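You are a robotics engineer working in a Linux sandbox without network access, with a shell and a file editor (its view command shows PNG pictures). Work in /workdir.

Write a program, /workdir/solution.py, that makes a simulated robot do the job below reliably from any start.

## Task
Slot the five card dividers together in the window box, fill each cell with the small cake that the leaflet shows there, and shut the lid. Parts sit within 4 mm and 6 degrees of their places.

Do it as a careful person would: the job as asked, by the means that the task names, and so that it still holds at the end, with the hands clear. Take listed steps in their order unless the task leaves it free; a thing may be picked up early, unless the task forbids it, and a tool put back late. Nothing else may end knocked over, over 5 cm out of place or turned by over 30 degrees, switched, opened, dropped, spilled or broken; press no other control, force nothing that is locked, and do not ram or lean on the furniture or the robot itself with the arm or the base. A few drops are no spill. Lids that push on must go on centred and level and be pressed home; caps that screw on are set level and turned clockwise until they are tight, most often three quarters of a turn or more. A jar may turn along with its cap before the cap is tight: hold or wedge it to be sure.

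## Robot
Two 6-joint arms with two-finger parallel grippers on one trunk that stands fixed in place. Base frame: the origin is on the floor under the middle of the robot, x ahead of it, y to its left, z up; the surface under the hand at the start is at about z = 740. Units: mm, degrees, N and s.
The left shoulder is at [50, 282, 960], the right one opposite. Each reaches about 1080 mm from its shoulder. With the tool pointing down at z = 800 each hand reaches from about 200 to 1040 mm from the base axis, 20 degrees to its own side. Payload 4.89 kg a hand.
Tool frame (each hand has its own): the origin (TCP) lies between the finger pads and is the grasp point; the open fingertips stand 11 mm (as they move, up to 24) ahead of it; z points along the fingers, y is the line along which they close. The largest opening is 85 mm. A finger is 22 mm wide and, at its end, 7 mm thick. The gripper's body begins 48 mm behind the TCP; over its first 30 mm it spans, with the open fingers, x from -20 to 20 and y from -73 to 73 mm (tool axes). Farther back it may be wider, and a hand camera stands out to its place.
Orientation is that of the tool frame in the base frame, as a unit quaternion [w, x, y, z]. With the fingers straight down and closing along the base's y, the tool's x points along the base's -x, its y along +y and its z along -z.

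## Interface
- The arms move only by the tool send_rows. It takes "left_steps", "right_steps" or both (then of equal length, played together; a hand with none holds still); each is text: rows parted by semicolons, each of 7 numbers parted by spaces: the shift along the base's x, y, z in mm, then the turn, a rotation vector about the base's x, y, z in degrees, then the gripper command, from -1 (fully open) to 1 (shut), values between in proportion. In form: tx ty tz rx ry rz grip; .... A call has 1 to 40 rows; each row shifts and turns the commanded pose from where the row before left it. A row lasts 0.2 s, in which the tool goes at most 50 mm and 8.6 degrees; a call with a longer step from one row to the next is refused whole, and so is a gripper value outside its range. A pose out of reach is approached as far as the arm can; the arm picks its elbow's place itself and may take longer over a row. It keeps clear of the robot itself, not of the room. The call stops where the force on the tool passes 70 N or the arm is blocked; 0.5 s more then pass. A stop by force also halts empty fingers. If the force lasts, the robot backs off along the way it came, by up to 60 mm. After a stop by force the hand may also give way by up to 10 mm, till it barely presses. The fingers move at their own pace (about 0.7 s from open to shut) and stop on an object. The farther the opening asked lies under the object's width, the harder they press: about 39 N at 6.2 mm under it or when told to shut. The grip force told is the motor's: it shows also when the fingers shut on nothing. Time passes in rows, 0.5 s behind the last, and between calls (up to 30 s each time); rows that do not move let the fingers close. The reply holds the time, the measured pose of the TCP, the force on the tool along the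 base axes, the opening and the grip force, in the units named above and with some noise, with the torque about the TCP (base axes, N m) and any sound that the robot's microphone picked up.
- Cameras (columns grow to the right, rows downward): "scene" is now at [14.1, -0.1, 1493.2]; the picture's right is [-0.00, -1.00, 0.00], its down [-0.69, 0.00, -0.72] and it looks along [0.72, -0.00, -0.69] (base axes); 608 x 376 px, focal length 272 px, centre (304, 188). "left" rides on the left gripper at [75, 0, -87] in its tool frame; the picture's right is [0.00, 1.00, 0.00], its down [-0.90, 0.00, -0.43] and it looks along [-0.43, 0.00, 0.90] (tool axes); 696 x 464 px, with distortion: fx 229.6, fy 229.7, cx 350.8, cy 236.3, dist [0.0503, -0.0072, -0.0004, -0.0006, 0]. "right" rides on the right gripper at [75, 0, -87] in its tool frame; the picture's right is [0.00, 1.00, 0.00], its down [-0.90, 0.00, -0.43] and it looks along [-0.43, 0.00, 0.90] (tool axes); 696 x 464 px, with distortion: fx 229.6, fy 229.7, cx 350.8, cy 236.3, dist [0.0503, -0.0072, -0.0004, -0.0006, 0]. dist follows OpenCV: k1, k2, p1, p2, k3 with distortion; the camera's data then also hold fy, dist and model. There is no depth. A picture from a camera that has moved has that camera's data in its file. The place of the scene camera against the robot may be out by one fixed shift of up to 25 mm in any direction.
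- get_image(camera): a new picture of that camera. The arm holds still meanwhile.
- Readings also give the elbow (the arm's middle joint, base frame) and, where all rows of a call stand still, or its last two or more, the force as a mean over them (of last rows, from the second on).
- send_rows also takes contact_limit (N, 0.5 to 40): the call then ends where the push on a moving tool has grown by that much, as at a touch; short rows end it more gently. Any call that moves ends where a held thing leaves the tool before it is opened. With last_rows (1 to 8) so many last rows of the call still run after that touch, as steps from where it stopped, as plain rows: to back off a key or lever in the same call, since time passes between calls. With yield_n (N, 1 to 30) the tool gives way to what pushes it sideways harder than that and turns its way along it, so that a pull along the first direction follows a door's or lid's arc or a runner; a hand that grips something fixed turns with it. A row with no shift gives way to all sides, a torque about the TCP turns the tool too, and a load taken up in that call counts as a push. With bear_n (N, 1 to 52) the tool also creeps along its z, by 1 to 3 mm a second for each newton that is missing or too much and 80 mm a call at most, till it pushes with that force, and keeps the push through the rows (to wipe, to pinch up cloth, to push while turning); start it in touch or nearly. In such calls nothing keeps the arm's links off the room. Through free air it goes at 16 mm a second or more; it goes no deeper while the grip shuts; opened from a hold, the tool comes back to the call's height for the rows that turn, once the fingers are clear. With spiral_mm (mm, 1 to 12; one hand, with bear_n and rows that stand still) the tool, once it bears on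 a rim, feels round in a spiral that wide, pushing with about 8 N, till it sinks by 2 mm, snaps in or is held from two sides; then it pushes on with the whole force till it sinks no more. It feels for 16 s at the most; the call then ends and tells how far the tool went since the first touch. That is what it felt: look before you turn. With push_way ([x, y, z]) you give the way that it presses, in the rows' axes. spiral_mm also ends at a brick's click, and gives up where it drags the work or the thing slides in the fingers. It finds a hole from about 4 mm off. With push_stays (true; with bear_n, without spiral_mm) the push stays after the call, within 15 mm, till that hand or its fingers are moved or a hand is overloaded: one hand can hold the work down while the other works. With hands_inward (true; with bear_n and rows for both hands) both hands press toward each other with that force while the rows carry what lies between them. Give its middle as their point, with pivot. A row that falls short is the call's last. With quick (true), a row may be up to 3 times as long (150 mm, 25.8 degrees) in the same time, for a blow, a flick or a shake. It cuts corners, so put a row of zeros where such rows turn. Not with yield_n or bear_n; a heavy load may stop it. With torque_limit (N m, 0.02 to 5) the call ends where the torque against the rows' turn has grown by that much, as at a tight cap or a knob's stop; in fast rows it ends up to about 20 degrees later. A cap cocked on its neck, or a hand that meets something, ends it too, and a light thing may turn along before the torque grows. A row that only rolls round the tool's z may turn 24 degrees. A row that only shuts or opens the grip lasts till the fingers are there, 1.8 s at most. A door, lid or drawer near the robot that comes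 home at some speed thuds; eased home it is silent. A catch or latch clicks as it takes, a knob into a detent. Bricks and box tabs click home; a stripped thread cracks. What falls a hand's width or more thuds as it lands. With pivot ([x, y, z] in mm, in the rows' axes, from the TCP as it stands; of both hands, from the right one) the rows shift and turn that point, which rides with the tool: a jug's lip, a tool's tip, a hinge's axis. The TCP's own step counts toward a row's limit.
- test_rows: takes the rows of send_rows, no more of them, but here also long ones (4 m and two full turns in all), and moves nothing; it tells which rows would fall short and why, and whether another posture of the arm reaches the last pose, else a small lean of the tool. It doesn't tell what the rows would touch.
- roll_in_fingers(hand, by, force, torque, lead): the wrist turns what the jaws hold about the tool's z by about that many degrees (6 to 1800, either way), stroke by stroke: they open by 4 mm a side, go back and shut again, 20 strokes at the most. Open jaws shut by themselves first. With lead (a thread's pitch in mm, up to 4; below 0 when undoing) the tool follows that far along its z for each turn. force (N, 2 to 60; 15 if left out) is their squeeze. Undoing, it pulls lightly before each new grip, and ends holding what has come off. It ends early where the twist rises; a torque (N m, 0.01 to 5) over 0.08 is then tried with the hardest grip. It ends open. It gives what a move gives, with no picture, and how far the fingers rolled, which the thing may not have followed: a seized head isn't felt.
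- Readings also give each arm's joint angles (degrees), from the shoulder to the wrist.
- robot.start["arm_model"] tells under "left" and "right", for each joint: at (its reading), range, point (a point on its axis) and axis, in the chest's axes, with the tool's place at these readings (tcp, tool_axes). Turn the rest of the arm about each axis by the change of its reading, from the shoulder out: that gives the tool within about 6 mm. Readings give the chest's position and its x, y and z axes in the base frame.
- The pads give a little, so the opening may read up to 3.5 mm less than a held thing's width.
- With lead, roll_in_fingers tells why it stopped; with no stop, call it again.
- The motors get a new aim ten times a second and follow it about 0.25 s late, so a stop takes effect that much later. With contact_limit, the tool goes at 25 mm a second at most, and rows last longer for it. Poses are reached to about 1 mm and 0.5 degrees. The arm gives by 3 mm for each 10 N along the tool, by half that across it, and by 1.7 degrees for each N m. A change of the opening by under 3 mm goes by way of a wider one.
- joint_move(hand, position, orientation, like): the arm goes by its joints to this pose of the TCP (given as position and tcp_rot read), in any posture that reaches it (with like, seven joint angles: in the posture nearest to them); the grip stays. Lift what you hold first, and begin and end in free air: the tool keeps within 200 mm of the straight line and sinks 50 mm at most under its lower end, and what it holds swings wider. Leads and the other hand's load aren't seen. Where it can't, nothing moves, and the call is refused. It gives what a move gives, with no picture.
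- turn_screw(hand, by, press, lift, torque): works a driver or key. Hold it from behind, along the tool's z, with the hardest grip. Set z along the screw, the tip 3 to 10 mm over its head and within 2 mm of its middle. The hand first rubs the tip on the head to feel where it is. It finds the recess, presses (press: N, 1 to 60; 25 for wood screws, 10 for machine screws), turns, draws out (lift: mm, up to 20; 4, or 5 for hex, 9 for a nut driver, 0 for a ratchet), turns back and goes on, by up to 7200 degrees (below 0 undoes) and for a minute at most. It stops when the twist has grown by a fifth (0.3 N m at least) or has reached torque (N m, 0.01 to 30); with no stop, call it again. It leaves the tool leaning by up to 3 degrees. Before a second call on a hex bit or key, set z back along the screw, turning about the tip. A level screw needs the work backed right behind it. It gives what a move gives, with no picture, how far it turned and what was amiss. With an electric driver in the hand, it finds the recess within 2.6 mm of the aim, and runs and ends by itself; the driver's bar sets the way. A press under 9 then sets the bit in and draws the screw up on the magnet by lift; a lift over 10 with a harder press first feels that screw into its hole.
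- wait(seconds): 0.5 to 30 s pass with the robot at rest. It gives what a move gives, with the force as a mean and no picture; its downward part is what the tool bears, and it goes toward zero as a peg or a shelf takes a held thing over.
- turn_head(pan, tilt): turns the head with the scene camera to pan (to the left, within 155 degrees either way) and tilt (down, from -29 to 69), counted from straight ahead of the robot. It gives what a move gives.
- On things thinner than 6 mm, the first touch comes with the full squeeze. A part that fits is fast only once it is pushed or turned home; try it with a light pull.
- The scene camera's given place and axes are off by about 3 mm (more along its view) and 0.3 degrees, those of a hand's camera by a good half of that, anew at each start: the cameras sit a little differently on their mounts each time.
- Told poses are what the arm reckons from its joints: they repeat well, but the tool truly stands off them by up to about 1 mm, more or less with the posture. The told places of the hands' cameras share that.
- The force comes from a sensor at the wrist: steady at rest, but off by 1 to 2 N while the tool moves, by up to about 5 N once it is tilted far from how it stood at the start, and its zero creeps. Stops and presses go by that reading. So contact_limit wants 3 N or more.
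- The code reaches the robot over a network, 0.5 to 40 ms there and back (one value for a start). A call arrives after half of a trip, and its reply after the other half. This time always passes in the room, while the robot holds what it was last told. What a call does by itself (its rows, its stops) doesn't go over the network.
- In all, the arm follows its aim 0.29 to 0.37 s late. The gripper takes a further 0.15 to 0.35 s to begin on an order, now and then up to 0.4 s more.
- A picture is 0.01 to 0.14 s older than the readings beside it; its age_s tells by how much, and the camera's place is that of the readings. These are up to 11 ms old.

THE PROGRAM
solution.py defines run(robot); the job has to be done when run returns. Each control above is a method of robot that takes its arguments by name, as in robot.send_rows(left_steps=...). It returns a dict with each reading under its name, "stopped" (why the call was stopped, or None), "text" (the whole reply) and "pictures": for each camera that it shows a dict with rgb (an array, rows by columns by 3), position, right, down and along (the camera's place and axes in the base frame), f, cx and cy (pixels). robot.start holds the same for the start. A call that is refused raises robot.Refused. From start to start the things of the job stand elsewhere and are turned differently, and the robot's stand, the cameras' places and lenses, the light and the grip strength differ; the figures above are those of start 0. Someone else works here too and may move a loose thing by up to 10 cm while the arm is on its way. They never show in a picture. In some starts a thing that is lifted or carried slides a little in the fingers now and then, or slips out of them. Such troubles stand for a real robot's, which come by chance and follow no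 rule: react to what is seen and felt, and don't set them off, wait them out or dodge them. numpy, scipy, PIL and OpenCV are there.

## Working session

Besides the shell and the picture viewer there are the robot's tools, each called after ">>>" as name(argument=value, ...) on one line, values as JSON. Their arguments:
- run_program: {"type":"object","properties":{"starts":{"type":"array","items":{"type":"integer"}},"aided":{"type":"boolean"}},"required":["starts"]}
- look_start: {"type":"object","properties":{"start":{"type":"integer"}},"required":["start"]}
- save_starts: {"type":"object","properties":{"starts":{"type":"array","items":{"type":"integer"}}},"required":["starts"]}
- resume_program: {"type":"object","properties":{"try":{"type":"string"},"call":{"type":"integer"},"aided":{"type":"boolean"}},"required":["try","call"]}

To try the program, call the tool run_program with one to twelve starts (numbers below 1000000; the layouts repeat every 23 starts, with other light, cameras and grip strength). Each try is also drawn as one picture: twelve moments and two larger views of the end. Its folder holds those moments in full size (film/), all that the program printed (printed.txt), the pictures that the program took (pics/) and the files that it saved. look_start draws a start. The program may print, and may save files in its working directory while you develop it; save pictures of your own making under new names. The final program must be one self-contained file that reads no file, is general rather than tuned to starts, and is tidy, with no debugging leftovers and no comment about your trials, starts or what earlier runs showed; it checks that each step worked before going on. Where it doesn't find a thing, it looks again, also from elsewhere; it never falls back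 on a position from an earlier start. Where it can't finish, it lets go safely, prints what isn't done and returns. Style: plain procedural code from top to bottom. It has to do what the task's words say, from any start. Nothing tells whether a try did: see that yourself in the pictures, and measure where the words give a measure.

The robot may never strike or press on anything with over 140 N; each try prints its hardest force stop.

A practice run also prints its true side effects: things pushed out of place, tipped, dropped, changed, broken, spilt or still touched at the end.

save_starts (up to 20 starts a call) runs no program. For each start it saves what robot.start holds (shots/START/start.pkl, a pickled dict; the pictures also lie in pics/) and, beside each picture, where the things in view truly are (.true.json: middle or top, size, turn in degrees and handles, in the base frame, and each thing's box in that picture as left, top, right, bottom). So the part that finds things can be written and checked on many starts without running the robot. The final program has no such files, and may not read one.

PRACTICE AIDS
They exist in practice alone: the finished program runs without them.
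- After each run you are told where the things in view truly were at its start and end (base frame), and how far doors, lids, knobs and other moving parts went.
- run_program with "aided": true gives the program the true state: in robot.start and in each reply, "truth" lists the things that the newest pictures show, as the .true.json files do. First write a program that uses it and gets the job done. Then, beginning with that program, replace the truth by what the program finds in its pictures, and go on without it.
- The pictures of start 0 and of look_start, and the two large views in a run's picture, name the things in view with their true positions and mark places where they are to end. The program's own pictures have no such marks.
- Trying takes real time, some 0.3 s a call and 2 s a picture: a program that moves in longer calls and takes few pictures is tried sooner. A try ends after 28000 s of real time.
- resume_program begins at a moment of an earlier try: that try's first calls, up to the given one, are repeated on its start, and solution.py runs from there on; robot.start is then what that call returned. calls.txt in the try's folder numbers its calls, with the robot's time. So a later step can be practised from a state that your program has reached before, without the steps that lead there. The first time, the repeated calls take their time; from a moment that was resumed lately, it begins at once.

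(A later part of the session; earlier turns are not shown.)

View /workdir/pics/sheetb0.png

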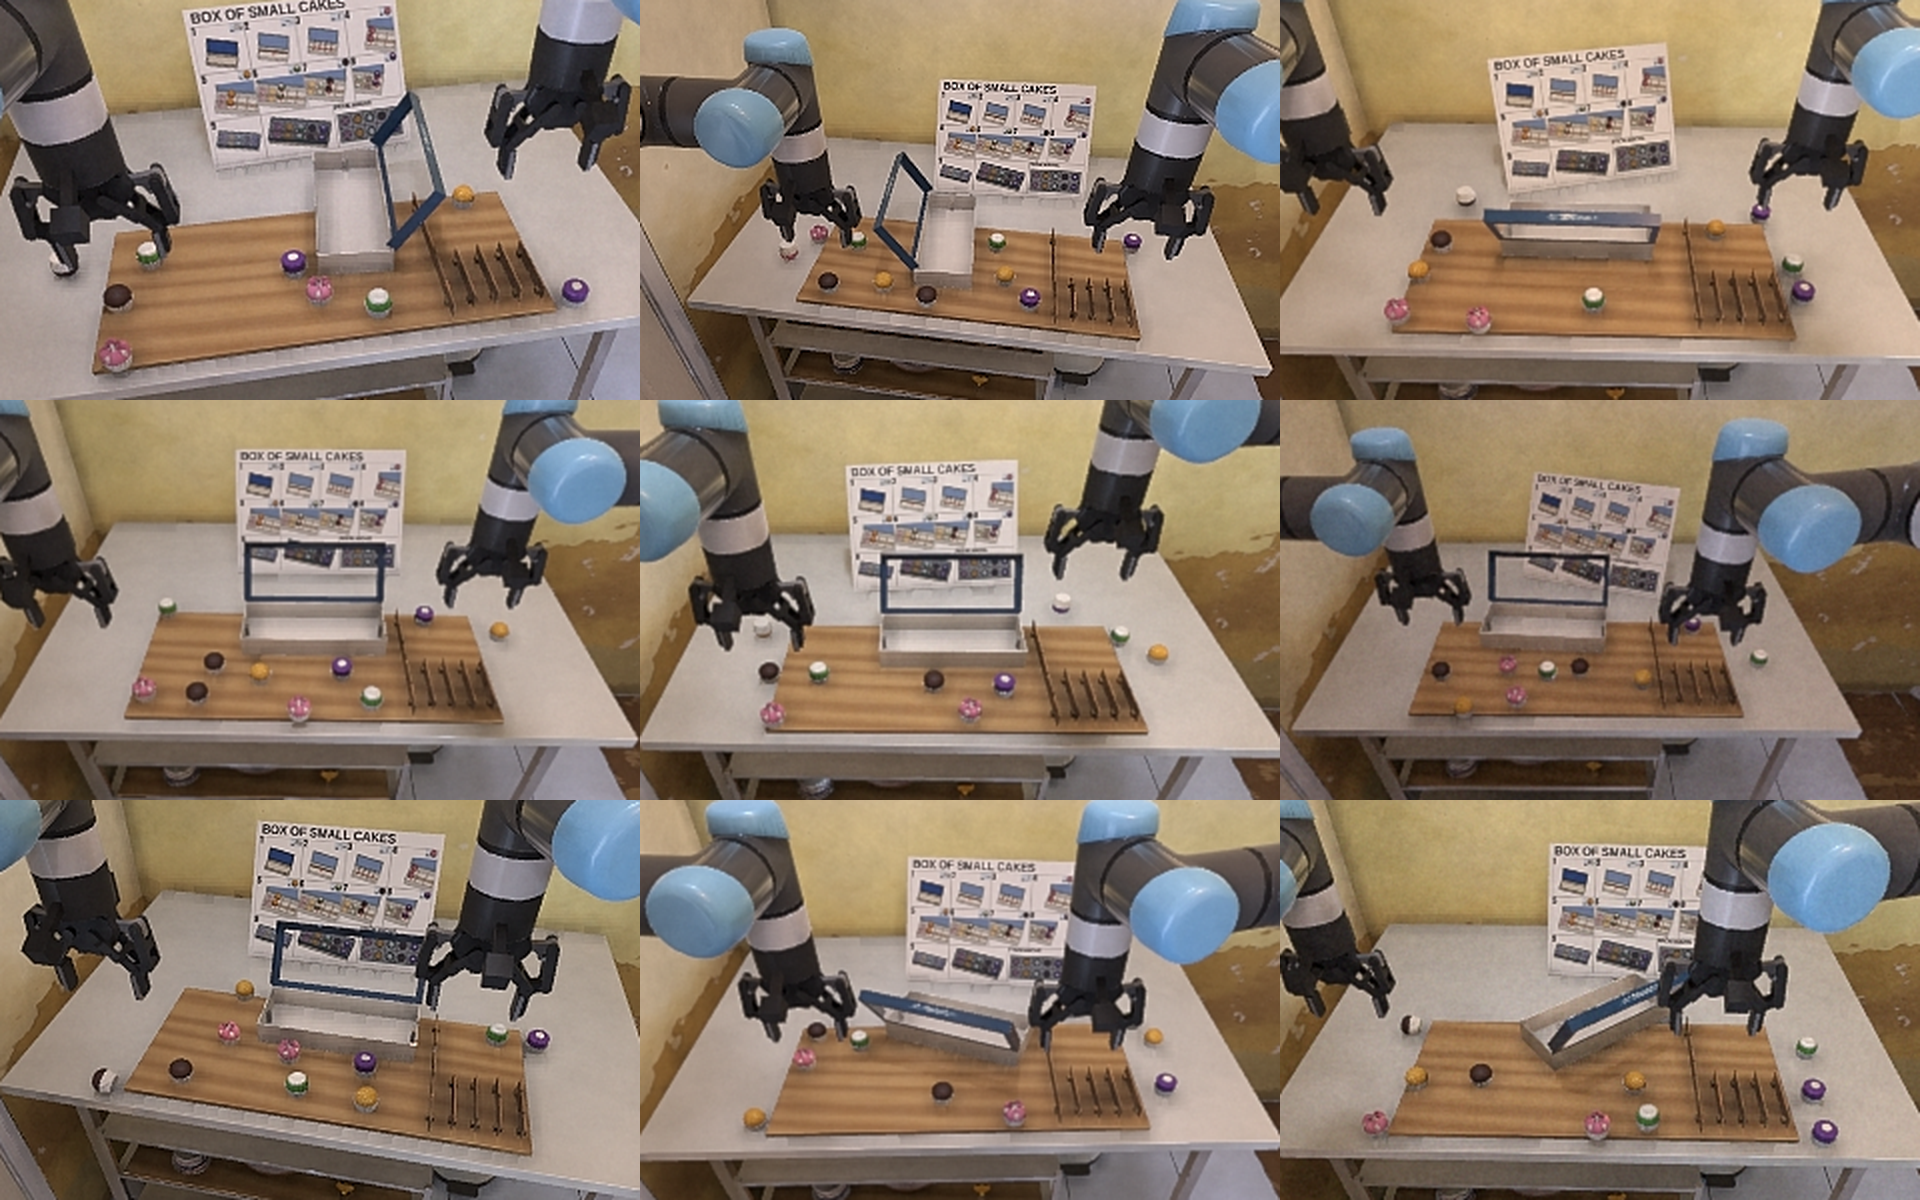

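View /workdir/pics/sheetb1.png

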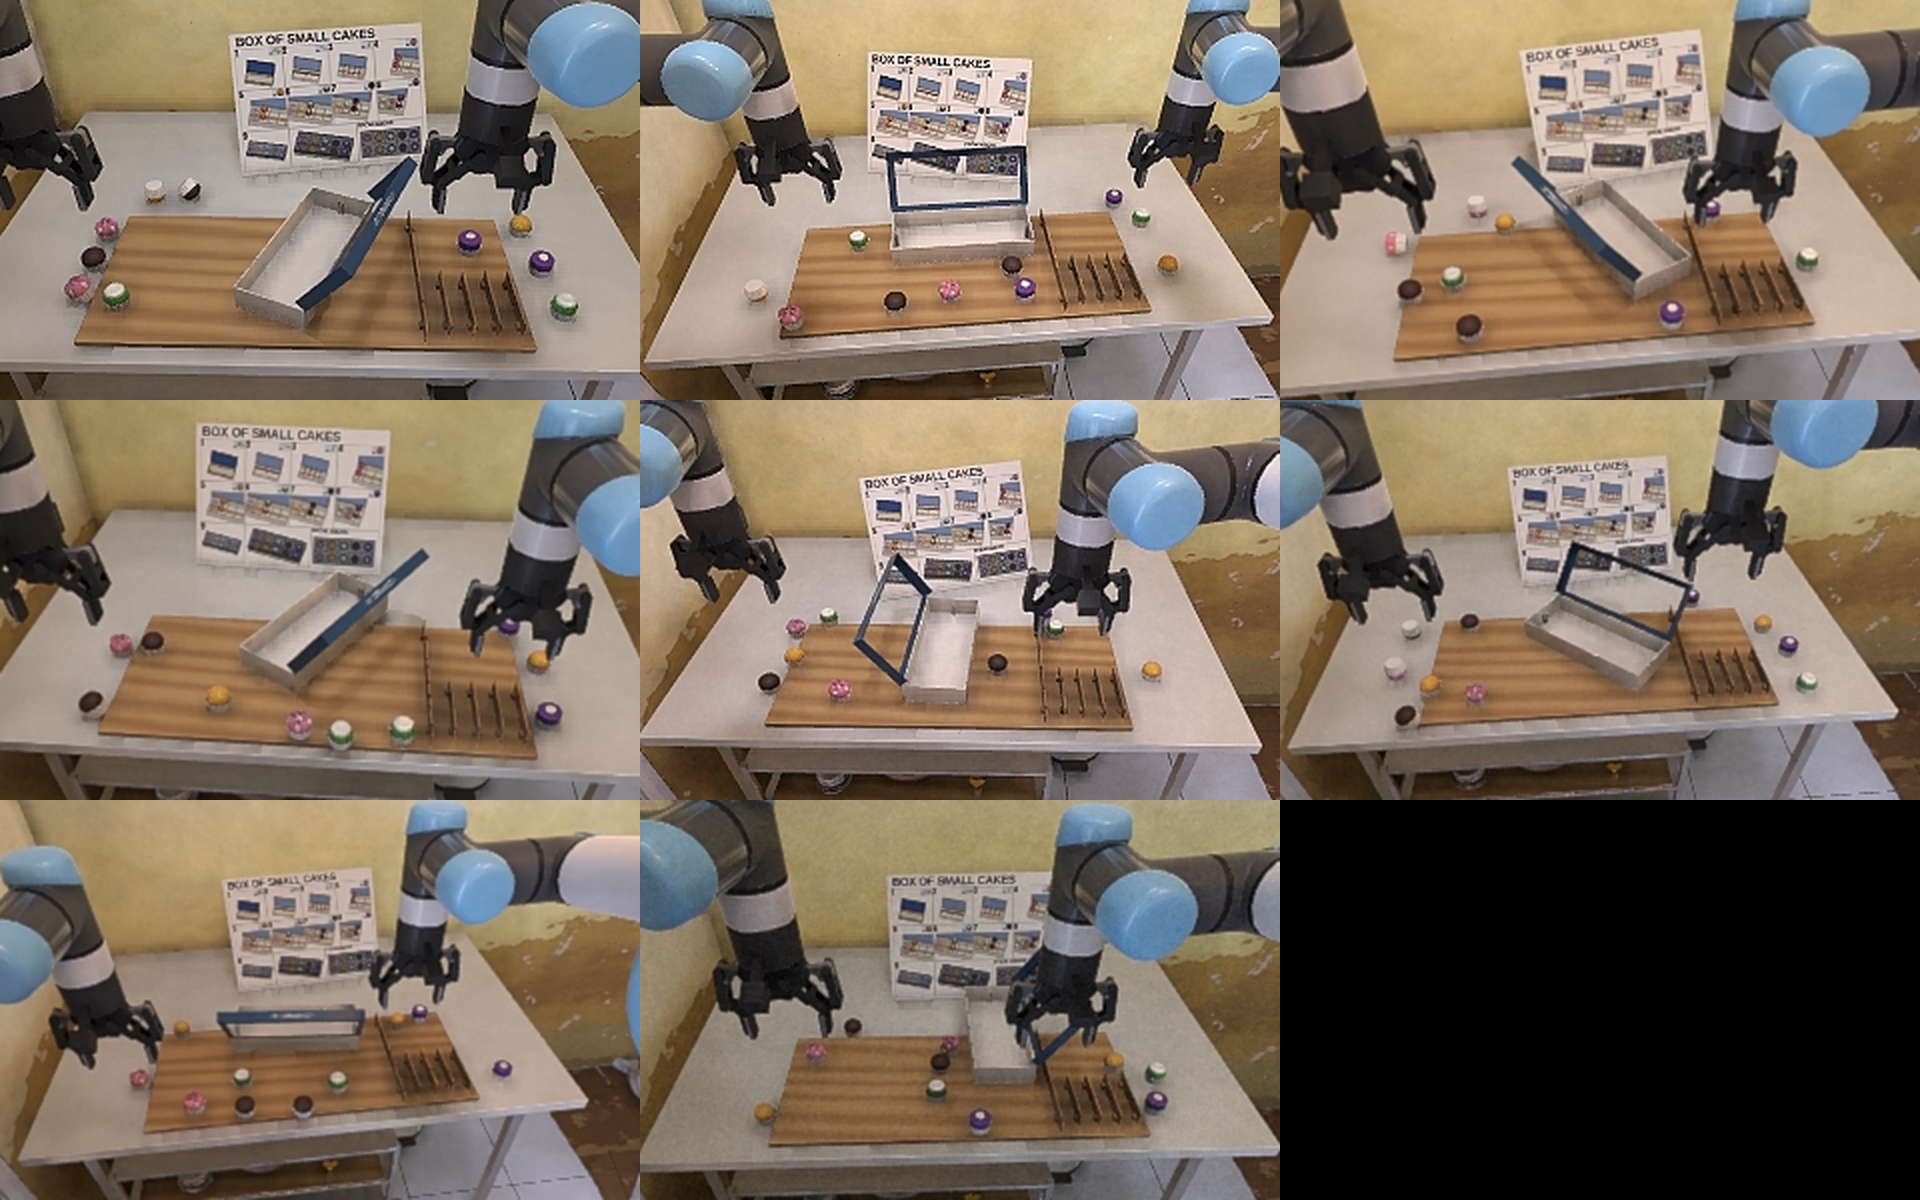

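```bash
mkdir -p /workdir/dev; cd /workdir; cat > dev/base0.py <<'EOF'
import numpy as np, cv2, json, os, time
from scipy.spatial.transform import Rotation as Rot
S = {}
DOWN = np.array([[-1., 0, 0], [0, 1, 0], [0, 0, -1]])
def rz(d): return Rot.from_euler('z', d, degrees=True).as_matrix()
def ry(d): return Rot.from_euler('y', d, degrees=True).as_matrix()
def rx(d): return Rot.from_euler('x', d, degrees=True).as_matrix()
def pose(r, h):
    q = r[h + '_tcp_rot']
    return np.array(r[h + '_position'], float), Rot.from_quat([q[1], q[2], q[3], q[0]]).as_matrix()
def init(robot):
    S['robot'] = robot; S['r'] = robot.start; S['grip'] = {'left': -1, 'right': -1}
def rows_to(p0, R0, p1, R1, g, step=45, turn=8):
    rv = Rot.from_matrix(R1 @ R0.T).as_rotvec(degrees=True); d = np.array(p1) - p0
    n = int(max(1, np.ceil(np.linalg.norm(d) / step), np.ceil(np.linalg.norm(rv) / turn)))
    return [list(d / n) + list(rv / n) + [g]] * n
def txt(rows): return '; '.join(' '.join('%.4f' % v for v in r) for r in rows)
def send(h, rows, **kw):
    t=time.time()
    for i in range(0, len(rows), 40):
        S['r'] = S['robot'].send_rows(**{h + '_steps': txt(rows[i:i + 40])}, **kw)
        if S['r']['stopped']: print('STOP', S['r']['stopped']); break
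    S['grip'][h] = rows[-1][6]; S['dt']=time.time()-t
    return S['r']
def move(h, p, R=None, g=None, step=45, turn=8, **kw):
    p0, R0 = pose(S['r'], h)
    if R is None: R = R0
    if g is None: g = S['grip'][h]
    r = send(h, rows_to(p0, R0, p, R, g, step, turn), **kw)
    p1, R1 = pose(r, h)
    print(h, 't', r['time_s'], 'to', np.round(p, 1), 'err', np.round(p1 - p, 1), np.round(Rot.from_matrix(R1 @ R.T).as_rotvec(degrees=True), 2), 'F', r[h + '_contact_force'], 'w', r[h + '_gripper_width'], r[h + '_grip_force'], 'J', r[h + '_joint angles'], list(r.get('pictures', {})), round(S['dt'],2))
    return r
def shot(c):
    t=time.time()
    r = S['robot'].get_image(camera=c)
    print('shot', c, r.get('time_s'), round(time.time()-t,2))
    return r
EOF
cat dev/base0.py > solution.py; cat >> solution.py <<'EOF'
def run(robot):
    init(robot)
    print(os.getcwd(), os.path.exists('/workdir/dev'), dir(robot))
    r=move('left', [800, 250, 1050], DOWN)
    print(r['text']); print(r.keys())
    move('right', [650, -300, 1000], DOWN)
    move('left', [950, 0, 1050], ry(-50) @ DOWN)
    r=shot('left'); print(r['text']); print(r.keys())
    move('left', [1060, 0, 1000], ry(-45) @ DOWN)
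    shot('left')
    move('left', [800, 300, 1050], DOWN)
    move('right', [700, -300, 900], DOWN)
    shot('right')
    move('right', [700, -300, 820], DOWN)
    shot('right')
    move('right', [720, -290, 830], rz(90) @ DOWN)
    shot('right')
    move('right', [720, -290, 1000], DOWN)
    move('right', [820, -20, 950], DOWN)
    shot('right')
    move('right', [830, -20, 850], DOWN)
    shot('right')
    move('right', [750, -20, 1000], DOWN)
    move('left', [700, 200, 830], DOWN)
    shot('left')
    for g in [-0.5,0,0.02,0.04,0.5,0.9,1]:
        r=send('right',[[0]*6+[g]]); print(g,r['time_s'],r['right_gripper_width'],r['right_grip_force'])
    shot('right')
    shot('scene')
EOF
```

```text
(no output)
```

>>> run_program(starts=[9], aided=true)

```text
start 9: the program ran to its end; ended at 36 s after 30 calls; force stops 0; side effects: none; picture: runs/004_start9/film.png
truly, at the start (base frame, mm): window box middle [866.0, -20.0, 775.0], turned -90.0 degrees; long divider middle [788.0, -210.0, 766.0], turned 0.0 degrees; short divider middle [713.0, -248.0, 766.0], turned 0.0 degrees; short divider middle [713.0, -286.0, 766.0], turned 0.0 degrees; short divider middle [713.0, -324.0, 766.0], turned 0.0 degrees; short divider middle [713.0, -362.0, 766.0], turned 0.0 degrees; steamed cake middle [681.0, 308.0, 771.0], turned 154.0 degrees; steamed cake middle [637.0, 7.0, 771.0], turned -41.0 degrees; sesame ball middle [882.0, -434.0, 759.0], turned -140.0 degrees; sesame ball middle [729.0, 87.0, 771.0], turned 53.0 degrees; coconut cake middle [940.0, 317.0, 771.0], turned -136.0 degrees; coconut cake middle [665.0, -131.0, 771.0], turned -25.0 degrees; chocolate cake middle [673.0, 204.0, 771.0], turned -104.0 degrees; chocolate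 cake middle [758.0, 183.0, 771.0], turned 166.0 degrees; yam cake middle [917.0, -270.0, 771.0], turned 8.0 degrees; yam cake middle [742.0, -77.0, 771.0], turned 164.0 degrees
truly, at the end (base frame, mm): window box middle [866.0, -20.0, 775.0], turned -90.0 degrees; long divider middle [788.0, -210.0, 766.0], turned 0.0 degrees; short divider middle [713.0, -248.0, 766.0], turned 0.0 degrees; short divider middle [713.0, -286.0, 766.0], turned 0.0 degrees; short divider middle [713.0, -324.0, 766.0], turned 0.0 degrees; short divider middle [713.0, -362.0, 766.0], turned 0.0 degrees; steamed cake middle [681.0, 308.0, 771.0], turned 154.0 degrees; steamed cake middle [637.0, 7.0, 771.0], turned -41.0 degrees; sesame ball middle [882.0, -434.0, 759.0], turned -140.0 degrees; sesame ball middle [729.0, 87.0, 771.0], turned 53.0 degrees; coconut cake middle [940.0, 317.0, 771.0], turned -136.0 degrees; coconut cake middle [665.0, -131.0, 771.0], turned -25.0 degrees; chocolate cake middle [732.0, 271.0, 771.0], turned -106.0 degrees; chocolate cake middle [758.0, 183.0, 771.0], turned 166.0 degrees; yam cake middle [917.0, -270.0, 771.0], turned 8.0 degrees; yam cake middle [742.0, -77.0, 771.0], turned 164.0 degrees
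ght_contact_force', 'right_wrist_torque', 'right_gripper_width', 'right_grip_force', 'right_joint angles', 'right_elbow', "left joints allow a turn about the tool's z of", 'chest position', 'chest axes', 'head pan, tilt', 'truth', 'pictures'])
right t 3.6 to [ 650 -300 1000] err [0.5 0.6 0.4] [ 0.    0.11 -0.11] F [0.6, -0.1, 0.5] w 85.2 0.1 J [-1.3, 15.9, 0.0, 92.8, 108.7, 90.0, -1.2] [] 0.38
left t 6.6 to [ 950    0 1050] err [ 0.5 -1.1 -0.5] [-0.2  -0.05  0.16] F [0.2, -0.3, 1.0] w 85.2 0.0 J [21.4, 56.9, 0.0, 42.1, 147.0, 106.2, 14.4] [] 1.16
shot left None 1.05
taken
dict_keys(['stopped', 'text', 'taken', 'truth', 'pictures'])
left t 8.0 to [1060    0 1000] err [-45.3   0.8  20.3] [-0.06 -2.18 -0.15] F [0.6, -0.8, 1.5] w 85.2 0.0 J [19.6, 78.6, 0.0, 1.1, 125.3, 104.0, 13.5] [] 0.6
shot left None 0.62
left t 10.6 to [ 800  300 1050] err [-1.3 -0.8 -0.4] [-0.34  0.    0.11] F [-0.4, -0.1, -0.1] w 85.2 0.0 J [-1.1, 35.1, 0.0, 57.2, 92.4, 89.6, -1.0] [] 1.04
right t 11.8 to [ 700 -300  900] err [-0.3  0.6  0.7] [-0.11  0.11 -0.11] F [0.0, -0.2, -0.1] w 85.2 0.1 J [-1.2, 27.6, 0.0, 92.1, 119.5, 90.1, -1.1] [] 0.56
shot right None 0.78
right t 12.9 to [ 700 -300  820] err [ 0.2  0.  -0.2] [-0.11  0.11  0.46] F [0.5, -0.5, 0.1] w 85.2 0.1 J [-1.2, 33.9, 0.0, 96.0, 129.8, 90.1, -1.7] [] 0.51
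shot right None 0.69
right t 15.9 to [ 720 -290  830] err [-0.7 -0.7 -1.3] [0.   0.49 0.16] F [-0.3, -0.2, 0.1] w 85.2 0.0 J [-0.4, 35.4, 0.0, 91.4, 126.3, 90.0, -90.6] [] 1.2
shot right None 0.72
right t 19.0 to [ 720 -290 1000] err [0.6 0.3 0.7] [-0.34 -0.34 -0.34] F [0.2, 0.2, -0.6] w 85.2 0.0 J [-0.2, 25.1, 0.0, 80.1, 105.5, 90.3, 0.1] [] 1.2
right t 21.9 to [820 -20 950] err [ 0.6 -1.3  1.1] [ 0.11 -0.11 -0.34] F [-0.1, 0.1, -0.5] w 85.2 0.1 J [18.7, 56.8, 0.0, 33.1, 90.0, 89.9, 18.9] [] 1.32
shot right None 0.73
right t 24.1 to [830 -20 850] err [-0.5  0.7 -0.3] [0.11 0.46 0.23] F [0.3, -0.2, -0.2] w 85.2 0.0 J [18.6, 61.4, 0.0, 39.1, 100.1, 89.8, 18.3] [] 0.9
shot right None 0.74
right t 25.6 to [ 750  -20 1000] err [-0.6 -0.1 -0.3] [ 0.11 -0.11  0.23] F [0.3, -0.1, -0.8] w 85.2 0.0 J [20.4, 43.8, 0.0, 49.9, 93.8, 90.0, 20.2] [] 0.65
left t 27.4 to [700 200 830] err [-0.2 -0.5  0.5] [ 0.34 -0.23  0.23] F [-0.3, 0.2, 0.2] w 85.2 0.0 J [7.7, 35.7, 0.0, 90.8, 126.6, 90.3, 7.8] [] 1.04
shot left None 0.67
-0.5 28.9 63.9 0.0
0 30.1 42.0 0.0
0.02 30.9 42.0 0.0
0.04 32.4 40.8 0.1
0.5 33.7 21.6 0.0
0.9 34.9 3.6 0.1
1 36.4 0.0 31.8
shot right None 0.81
shot scene None 0.39
```

```bash
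cd /workdir/runs/004_start9; ls . pics film; head -c 2500 printed.txt; head -8 calls.txt | cut -c1-300
```

```text
.:
calls.txt
film
film.png
pics
printed.txt
solution.py

film:
00_0s.png
01_7s.png
02_7s.png
03_12s.png
04_19s.png
05_24s.png
06_24s.png
07_30s.png
08_36s.png
09_36s.png
10_36s.png
11_36s.png

pics:
000_left.json
000_left.png
000_right.json
000_right.png
000_scene.json
000_scene.png
005_left.json
005_left.png
007_left.json
007_left.png
011_right.json
011_right.png
013_right.json
013_right.png
015_right.json
015_right.png
019_right.json
019_right.png
022_right.json
022_right.png
025_left.json
025_left.png
035_right.json
035_right.png
036_scene.json
036_scene.png
/workdir/runs/004_start9 True ['Refused', '__class__', '__delattr__', '__dict__', '__dir__', '__doc__', '__eq__', '__firstlineno__', '__format__', '__ge__', '__getattr__', '__getattribute__', '__getstate__', '__gt__', '__hash__', '__init__', '__init_subclass__', '__le__', '__lt__', '__module__', '__ne__', '__new__', '__reduce__', '__reduce_ex__', '__repr__', '__setattr__', '__sizeof__', '__static_attributes__', '__str__', '__subclasshook__', '__weakref__', '_answer', '_n', 'start']
left t 2.8 to [ 800  250 1050] err [-0.1  1.3 -0.2] [ 0.11  0.11 -0.23] F [-0.1, 0.0, 0.0] w 85.2 0.2 J [2.7, 37.0, 0.0, 54.1, 91.0, 90.1, 2.5] [] 1.04
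time_s: 2.8
left_position: [799.9, 251.3, 1049.8]
left_tcp_rot: [-0.001, 0.002, 1.0, 0.001]
left_contact_force: [-0.1, 0.0, 0.0]
left_wrist_torque: [-0.03, -0.02, 0.02]
left_gripper_width: 85.2
left_grip_force: 0.2
left_joint angles: [2.7, 37.0, 0.0, 54.1, 91.0, 90.1, 2.5]
left_elbow: [315.1, 400.8, 1299.9]
right_position: [637.4, -270.0, 1023.5]
right_tcp_rot: [0.0, 0.001, 1.0, -0.001]
right_contact_force: [0.3, -0.2, -0.2]
right_wrist_torque: [0.04, 0.04, -0.01]
right_gripper_width: 85.2
right_grip_force: 0.0
right_joint angles: [1.6, 14.2, 0.0, 91.5, 105.7, 90.1, 1.7]
right_elbow: [164.0, -409.9, 1372.1]
left joints allow a turn about the tool's z of: [170.0, -170.0]
chest position: [0.2, -0.0, 959.9]
chest axes: [[1.0, 0.0, 0.0], [0.0, 1.0, 0.0], [0.0, 0.0, 1.0]]
head pan, tilt: [1.1, 44.0]
dict_keys(['stopped', 'text', 'time_s', 'left_position', 'left_tcp_rot', 'left_contact_force', 'left_wrist_torque', 'left_gripper_width', 'left_grip_force', 'left_joint angles', 'left_elbow', 'right_position', 'right_tcp_rot', 'right_contact_force', 'right_wrist_torque', 'right_gripper_width', 'right_grip_force', 'right_joint angles', 'right_elbow', "left joints allow a turn about the tool's z of", 'chest position', 'chest axes', 'head pan, tilt', 'truth', 'pictures'])
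right t 3.6 to [ 650 -300 1000] err [0.5 0.6 0.4] [ 0.    0.11 -0.11] F [0.6, -0.1, 0.5] w 85.2 0.1 J [-1.3, 15.9, 0.0, 92.8, 108.7, 90.0, -1.2] [] 0.38
left t 6.6 to [ 950    0 1050] err [ 0.5 -1.1 -0.5] [-0.2  -0.05  0.16] F [0.2, -0.3, 1.0] w 85.2 0.0 J [21.4, 56.9, 0.0, 42.1, 147.0, 106.2, 14.4] [] 1.16
shot left None 1.05
taken
dict_keys(['stopped', 'text', 'taken', 'truth', 'pictures'])
left t 8.0 to [1060    0 1000] err [-45.3   0.8  20.3] [-0.06 -2.18 -0.15] F [0.6, -0.8, 1.5] w 85.2 0.0 J [19.6, 78.6, 0.0, 1.1, 125.3, 104.0, 13.5] [] 0.6
shot left None 0.62
left t 11 2.8 s send_rows
2 3.6 s send_rows
3 6.6 s send_rows
4 6.6 s get_image
5 8.0 s send_rows
6 8.0 s get_image
7 10.6 s send_rows
8 11.8 s send_rows
```

View /workdir/runs/004_start9/pics/007_left.png

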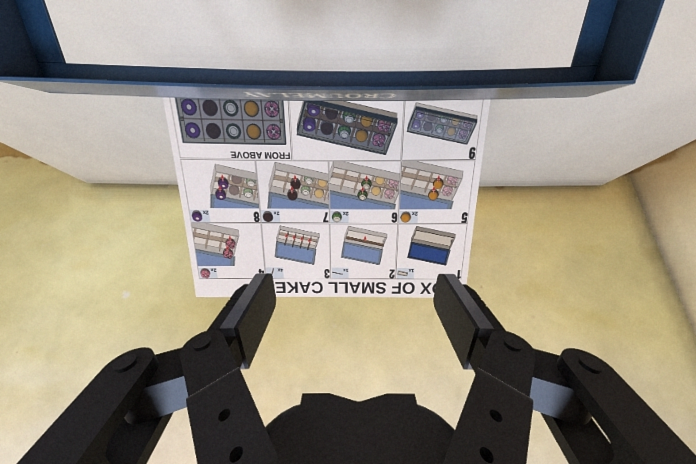

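View /workdir/runs/004_start9/pics/013_right.png

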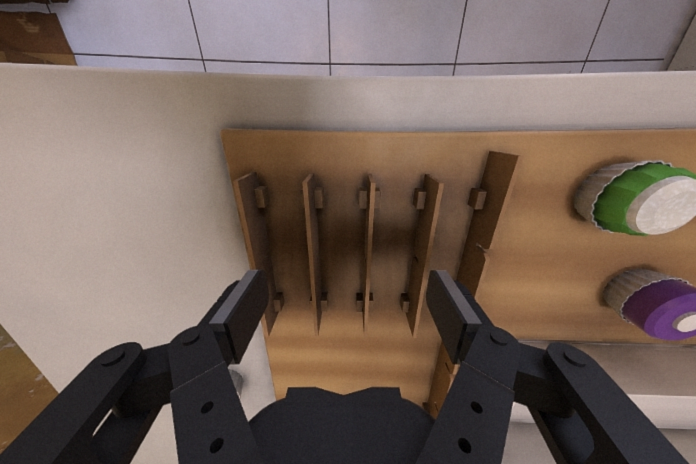

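View /workdir/runs/004_start9/pics/015_right.png

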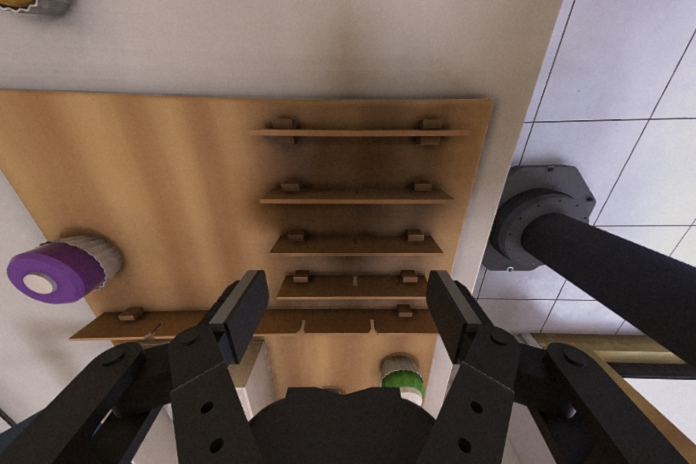

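View /workdir/runs/004_start9/pics/022_right.png

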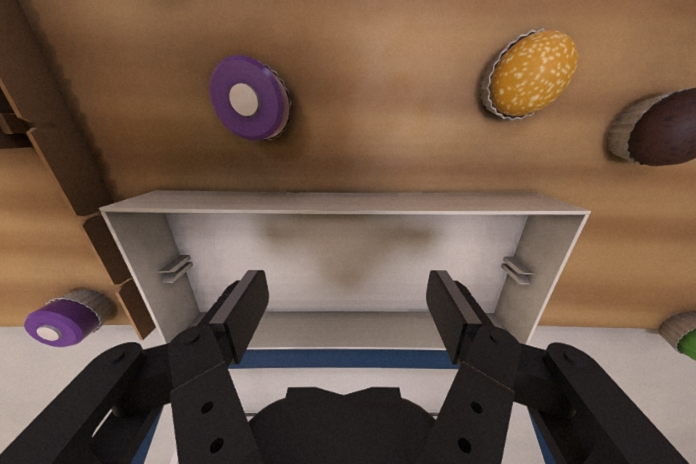

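View /workdir/runs/004_start9/pics/025_left.png

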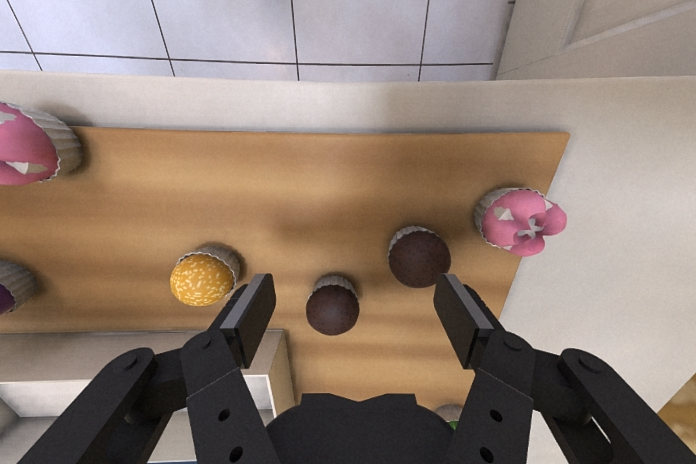

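```bash
cd /workdir; python3 -c "
from PIL import Image
im=Image.open('runs/004_start9/pics/007_left.png').crop((160,85,500,305)).rotate(180).resize((1530,990),Image.LANCZOS); im.save('pics/a.png')
W=Image.new('RGB',(1500,900))
W.paste(Image.open('runs/004_start9/pics/015_right.png').crop((240,100,490,350)).resize((900,900),Image.LANCZOS).point(lambda v:min(255,v*1.8)),(0,0))
W.paste(Image.open('runs/004_start9/pics/022_right.png').crop((130,230,230,305)).resize((600,450),Image.LANCZOS),(900,0))
W.paste(Image.open('runs/004_start9/pics/022_right.png').crop((470,230,570,305)).resize((600,450),Image.LANCZOS),(900,450))
W.save('pics/b.png')
"
```

```text
(no output)
```

View /workdir/pics/a.png

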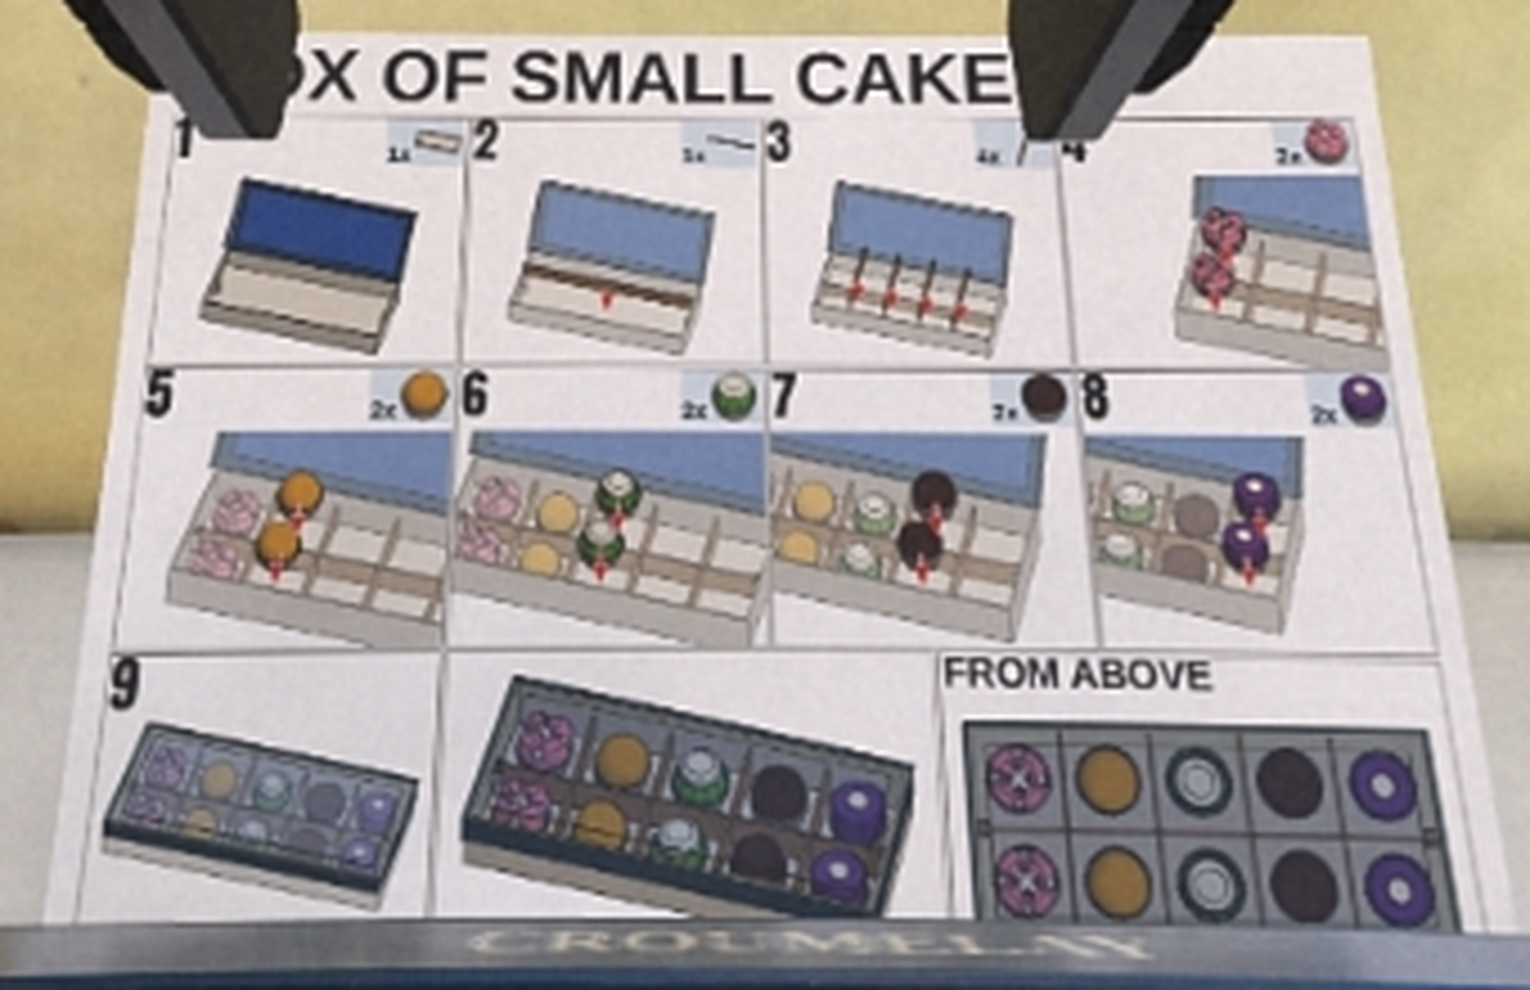

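View /workdir/pics/b.png

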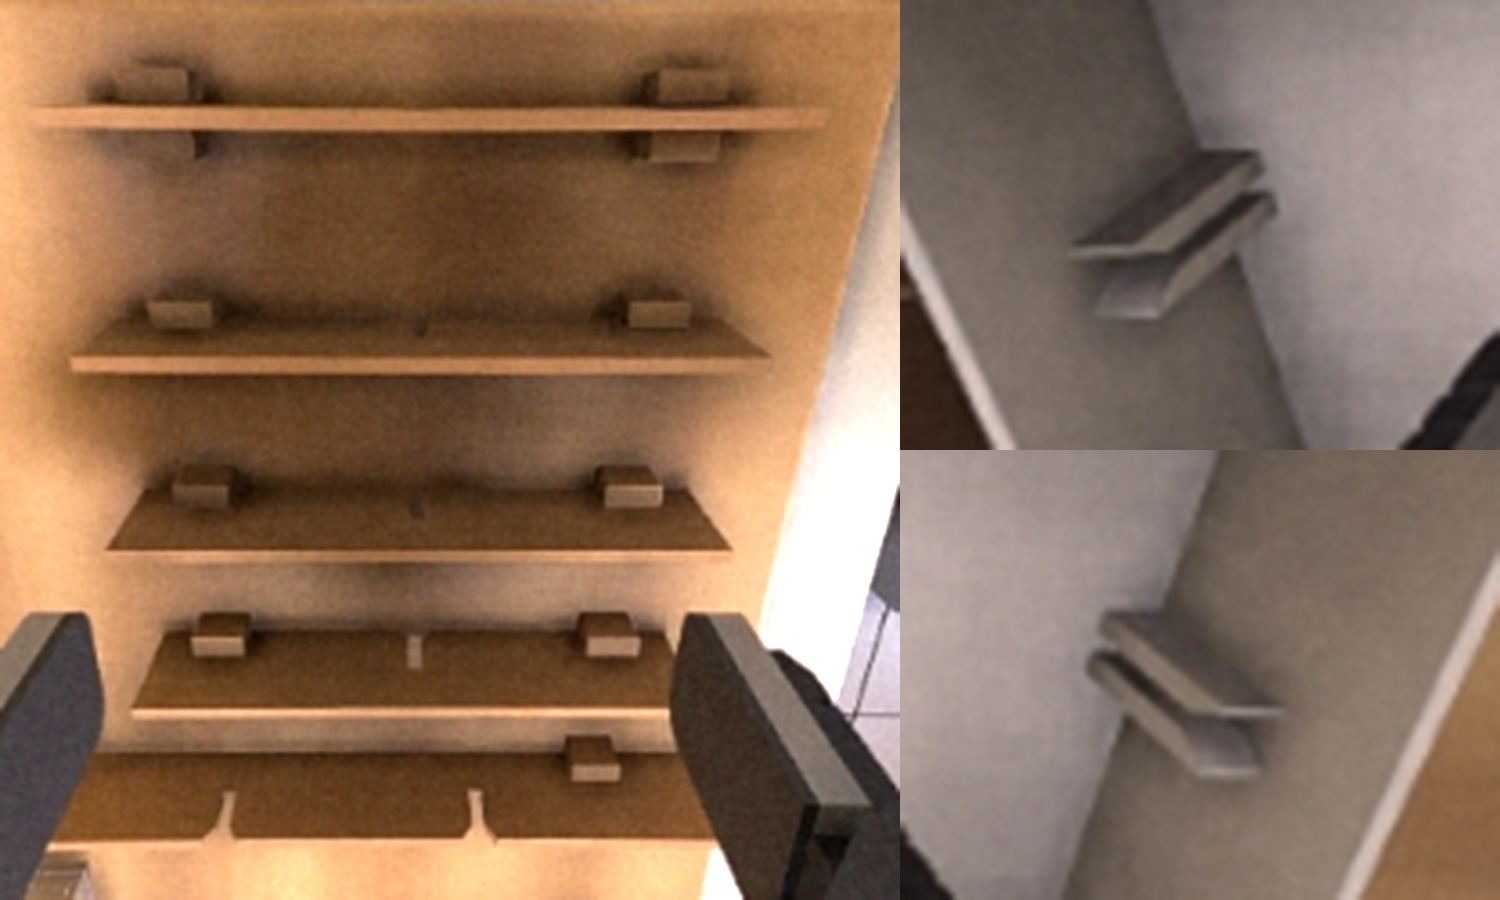

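```bash
cd /workdir
cat > dev/base1.py <<'EOF'
import numpy as np, cv2, json, os, time
from scipy.spatial.transform import Rotation as Rot
np.set_printoptions(suppress=True, precision=2, linewidth=160)
S = {}
DOWN = np.array([[-1., 0, 0], [0, 1, 0], [0, 0, -1]])
def rz(d): return Rot.from_euler('z', d, degrees=True).as_matrix()
def ry(d): return Rot.from_euler('y', d, degrees=True).as_matrix()
def rx(d): return Rot.from_euler('x', d, degrees=True).as_matrix()
def pose(h, r=None):
    r = r or S['r']
    q = r[h + '_tcp_rot']
    return np.array(r[h + '_position'], float), Rot.from_quat([q[1], q[2], q[3], q[0]]).as_matrix()
def init(robot):
    S['robot'] = robot; S['r'] = robot.start; S['grip'] = {h: 1-2*min(85,robot.start[h+'_gripper_width'])/85 for h in ('left','right')}
    S['truth']=robot.start.get('truth')
def G(w): return float(np.clip(1 - 2 * w / 85, -1, 1))
def rows_to(p0, R0, p1, R1, g, step=45, turn=8):
    rv = Rot.from_matrix(R1 @ R0.T).as_rotvec(degrees=True); d = np.array(p1) - p0
    n = int(max(1, np.ceil(np.linalg.norm(d) / step), np.ceil(np.linalg.norm(rv) / turn)))
    return [list(d / n) + list(rv / n) + [g]] * n
def txt(rows): return '; '.join(' '.join('%.4f' % v for v in r) for r in rows)
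def send(h, rows, **kw):
    for i in range(0, len(rows), 40):
        S['r'] = S['robot'].send_rows(**{h + '_steps': txt(rows[i:i + 40])}, **kw)
        if S['r']['stopped']: print('STOP', S['r']['stopped']); break
    S['grip'][h] = rows[-1][6]
    for k in S['r']:
        if 'sound' in k or 'heard' in k: print(k, S['r'][k])
    return S['r']
def show(h, tag=''):
    r=S['r']; print(h[0], tag, 't', r['time_s'], r[h+'_position'], 'F', r[h + '_contact_force'], 'T', r[h+'_wrist_torque'], 'w', r[h + '_gripper_width'], r[h + '_grip_force'])
def move(h, p, R=None, w=None, step=45, turn=8, settle=2, **kw):
    p0, R0 = pose(h)
    if R is None: R = R0
    g = S['grip'][h] if w is None else G(w)
    r = send(h, rows_to(p0, R0, p, R, g, step, turn)+[[0]*6+[g]]*settle, **kw)
    p1, R1 = pose(h)
    show(h, 'err %s %s'%(np.round(p1 - p, 1), np.round(Rot.from_matrix(R1 @ R.T).as_rotvec(degrees=True), 1)))
    return r
def grip(h,w,n=1):
    r=send(h,[[0]*6+[G(w)]]*n); print('grip',round(w,2),'->',r[h + '_gripper_width'], r[h + '_grip_force'],'t',r['time_s'], 'F', r[h + '_contact_force']); return r
def shot(c):
    r = S['robot'].get_image(camera=c)
    if 'truth' in r: S['truth']=r['truth']
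    return r['pictures'][c]
def things(name):
    t=S['truth']
    if isinstance(t,dict): t=t['things']
    return [x for x in t if x['name'].startswith(name)]
def cam_pose(h, eye, target, roll=0):
    """tool pose that puts the hand camera at eye looking at target"""
    a=np.array(target,float)-eye; a/=np.linalg.norm(a)
    r=np.cross([0,0,1.],a); r/=np.linalg.norm(r)
    if roll: r=-r
    d=np.cross(a,r)
    C=np.array([r,d,a]).T
    Ct=np.array([[0,1,0],[-0.9026,0,-0.4305],[-0.4305,0,0.9026]]).T
    R=C@Ct.T
    return np.array(eye)-R@np.array([75,0,-87.]),R
EOF
cat > solution.py <<'EOF'
import sys; sys.path.insert(0,'/workdir/dev')
from base1 import *
def run(robot):
    init(robot)
    print(str(robot.start['truth'])[:600])
    h='left'
    for name,idx in [('choc',1),('steam',0),('sesame',1),('cocon',1),('yam',1)]:
        h='left' if name in('choc','steam','sesame') else 'right'
        S['truth']=robot.start['truth']
        c=np.array(things(name)[idx]['centre']); print(name,c)
        move(h,c+[0,0,120],DOWN,70)
        move(h,c+[0,0,70],DOWN,70)
        shot(h)
        c=np.array(min(things(name),key=lambda t:np.linalg.norm(t['centre']-c))['centre']); print(name,c)
        move(h,c+[0,0,70],DOWN,60)
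        for tip in (30,24,16,6):
            move(h,c+[0,0,-19+tip+22],DOWN,56,step=10)
            print('tip',tip)
            for w in np.arange(45 if tip<29 else 42,20,-0.8):
                r=grip(h,w)
                if r[h+'_grip_force']>3: break
            if tip==16: shot(h)
            grip(h,56)
        move(h,c+[0,0,200],DOWN,70)
        shot(h); print(things(name))
        move(h,[650,300 if h=='left' else -300,1000])
EOF
```

```text
(no output)
```

>>> run_program(starts=[9], aided=true)

```text
start 9: the program ran to its end; ended at 577 s after 428 calls; force stops 0; side effects: kue bolu0 broken; kue putu1 broken; kue cokelat1 broken; kue talam1 broken; picture: runs/005_start9/film.png
truly, at the start (base frame, mm): window box middle [866.0, -20.0, 775.0], turned -90.0 degrees; long divider middle [788.0, -210.0, 766.0], turned 0.0 degrees; short divider middle [713.0, -248.0, 766.0], turned 0.0 degrees; short divider middle [713.0, -286.0, 766.0], turned 0.0 degrees; short divider middle [713.0, -324.0, 766.0], turned 0.0 degrees; short divider middle [713.0, -362.0, 766.0], turned 0.0 degrees; steamed cake middle [681.0, 308.0, 771.0], turned 154.0 degrees; steamed cake middle [637.0, 7.0, 771.0], turned -41.0 degrees; sesame ball middle [882.0, -434.0, 759.0], turned -140.0 degrees; sesame ball middle [729.0, 87.0, 771.0], turned 53.0 degrees; coconut cake middle [940.0, 317.0, 771.0], turned -136.0 degrees; coconut cake middle [665.0, -131.0, 771.0], turned -25.0 degrees; chocolate cake middle [673.0, 204.0, 771.0], turned -104.0 degrees; chocolate cake middle [758.0, 183.0, 771.0], turned 166.0 degrees; yam cake middle [917.0, -270.0, 771.0], turned 8.0 degrees; yam cake middle [742.0, -77.0, 771.0], turned 164.0 degrees
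truly, at the end (base frame, mm): window box middle [866.0, -20.0, 775.0], turned -90.0 degrees; long divider middle [788.0, -210.0, 766.0], turned 0.0 degrees; short divider middle [713.0, -248.0, 766.0], turned 0.0 degrees; short divider middle [713.0, -286.0, 766.0], turned 0.0 degrees; short divider middle [713.0, -324.0, 766.0], turned 0.0 degrees; short divider middle [713.0, -362.0, 766.0], turned 0.0 degrees; steamed cake middle [683.0, 307.0, 771.0], turned 146.0 degrees; steamed cake middle [637.0, 7.0, 771.0], turned -41.0 degrees; sesame ball middle [882.0, -434.0, 759.0], turned -140.0 degrees; sesame ball middle [730.0, 86.0, 771.0], turned 56.0 degrees; coconut cake middle [940.0, 317.0, 771.0], turned -136.0 degrees; coconut cake middle [665.0, -131.0, 771.0], turned -31.0 degrees; chocolate cake middle [673.0, 204.0, 771.0], turned -104.0 degrees; chocolate cake middle [759.0, 183.0, 771.0], turned 169.0 degrees; yam cake middle [917.0, -270.0, 771.0], turned 8.0 degrees; yam cake middle [743.0, -76.0, 771.0], turned 169.0 degrees
 -0.5]
grip 35.4 -> 36.0 0.6 t 539.7 F [0.3, -0.1, -0.2]
STOP stopped in row 1 (right hand): the held thing left the tool; the commanded pose is now the measured one
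grip 34.6 -> 35.7 2.1 t 541.3 F [-0.4, -0.3, 1.1]
grip 33.8 -> 33.9 2.0 t 543.2 F [0.2, -0.3, 0.4]
grip 33.0 -> 33.6 2.0 t 545.0 F [0.2, 0.0, 0.5]
STOP stopped in row 1 (right hand): the held thing left the tool; the commanded pose is now the measured one
grip 32.2 -> 33.6 2.5 t 546.3 F [0.1, 0.2, 0.2]
grip 31.4 -> 32.4 3.8 t 548.2 F [0.6, -0.5, 0.2]
grip 56 -> 56.1 0.0 t 549.5 F [0.3, -0.3, -0.2]
r err [ 0.3  0.2 -0.3] [ 0.   0.  -0.1] t 550.9 [742.3, -76.8, 779.7] F [0.2, -0.5, -0.2] T [0.08, 0.0, 0.03] w 56.1 0.0
tip 6
grip 45.0 -> 44.7 0.1 t 552.1 F [0.1, -0.3, -0.3]
grip 44.2 -> 44.7 0.0 t 553.0 F [0.3, -0.5, -0.1]
grip 43.4 -> 44.1 0.0 t 554.5 F [0.2, -0.6, -0.2]
grip 42.6 -> 42.9 0.0 t 555.7 F [0.1, -0.6, -0.1]
grip 41.8 -> 42.0 0.0 t 557.2 F [0.4, -0.5, -0.1]
grip 41.0 -> 42.0 0.1 t 558.0 F [0.1, -0.5, 0.1]
grip 40.2 -> 39.9 0.1 t 559.6 F [0.1, -0.4, 0.0]
grip 39.4 -> 39.9 0.1 t 560.5 F [0.2, -0.6, -0.1]
grip 38.6 -> 38.7 0.1 t 562.0 F [0.0, -0.5, -0.3]
grip 37.8 -> 38.7 0.0 t 562.8 F [0.2, -0.4, -0.1]
grip 37.0 -> 37.5 0.5 t 564.4 F [0.1, -0.7, -0.1]
STOP stopped in row 1 (right hand): the held thing left the tool; the commanded pose is now the measured one
grip 36.2 -> 36.9 0.0 t 565.8 F [0.0, -0.6, -0.4]
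STOP stopped in row 1 (right hand): the held thing left the tool; the commanded pose is now the measured one
grip 35.4 -> 36.0 0.9 t 567.1 F [0.2, -0.2, -0.1]
STOP stopped in row 1 (right hand): the held thing left the tool; the commanded pose is now the measured one
grip 34.6 -> 35.1 1.2 t 568.4 F [0.5, -0.2, -0.2]
grip 33.8 -> 34.8 1.3 t 569.8 F [0.3, 0.1, -0.2]
STOP stopped in row 1 (right hand): the held thing left the tool; the commanded pose is now the measured one
grip 33.0 -> 34.5 6.4 t 571.2 F [0.4, -0.1, -0.3]
grip 56 -> 56.7 0.0 t 572.7 F [0.2, -0.1, -0.4]
r err [ 0.1 -0.5  0.3] [ 0.   0.  -0.1] t 574.7 [742.1, -77.5, 971.3] F [-0.3, -0.1, -0.8] T [0.04, -0.07, 0.01] w 70.8 0.0
[{'name': 'yam cake', 'centre': [917.0, -270.0, 771.0], 'size': [43.0, 43.0, 38.0], 'yaw': 8.0, 'tilt': 0, 'foot_top_z': [752.0, 790.0]}, {'name': 'yam cake', 'centre': [743.0, -76.0, 771.0], 'size': [43.0, 43.0, 38.0], 'yaw': 169.0, 'tilt': 0, 'foot_top_z': [752.0, 790.0]}]
r err [ 0.5 -0.2 -0.4] [ 0.1 -0.  -0. ] t 577.0 [650.5, -300.2, 999.6] F [-0.5, -0.1, -0.1] T [0.03, -0.08, 0.01] w 70.8 0.1
```

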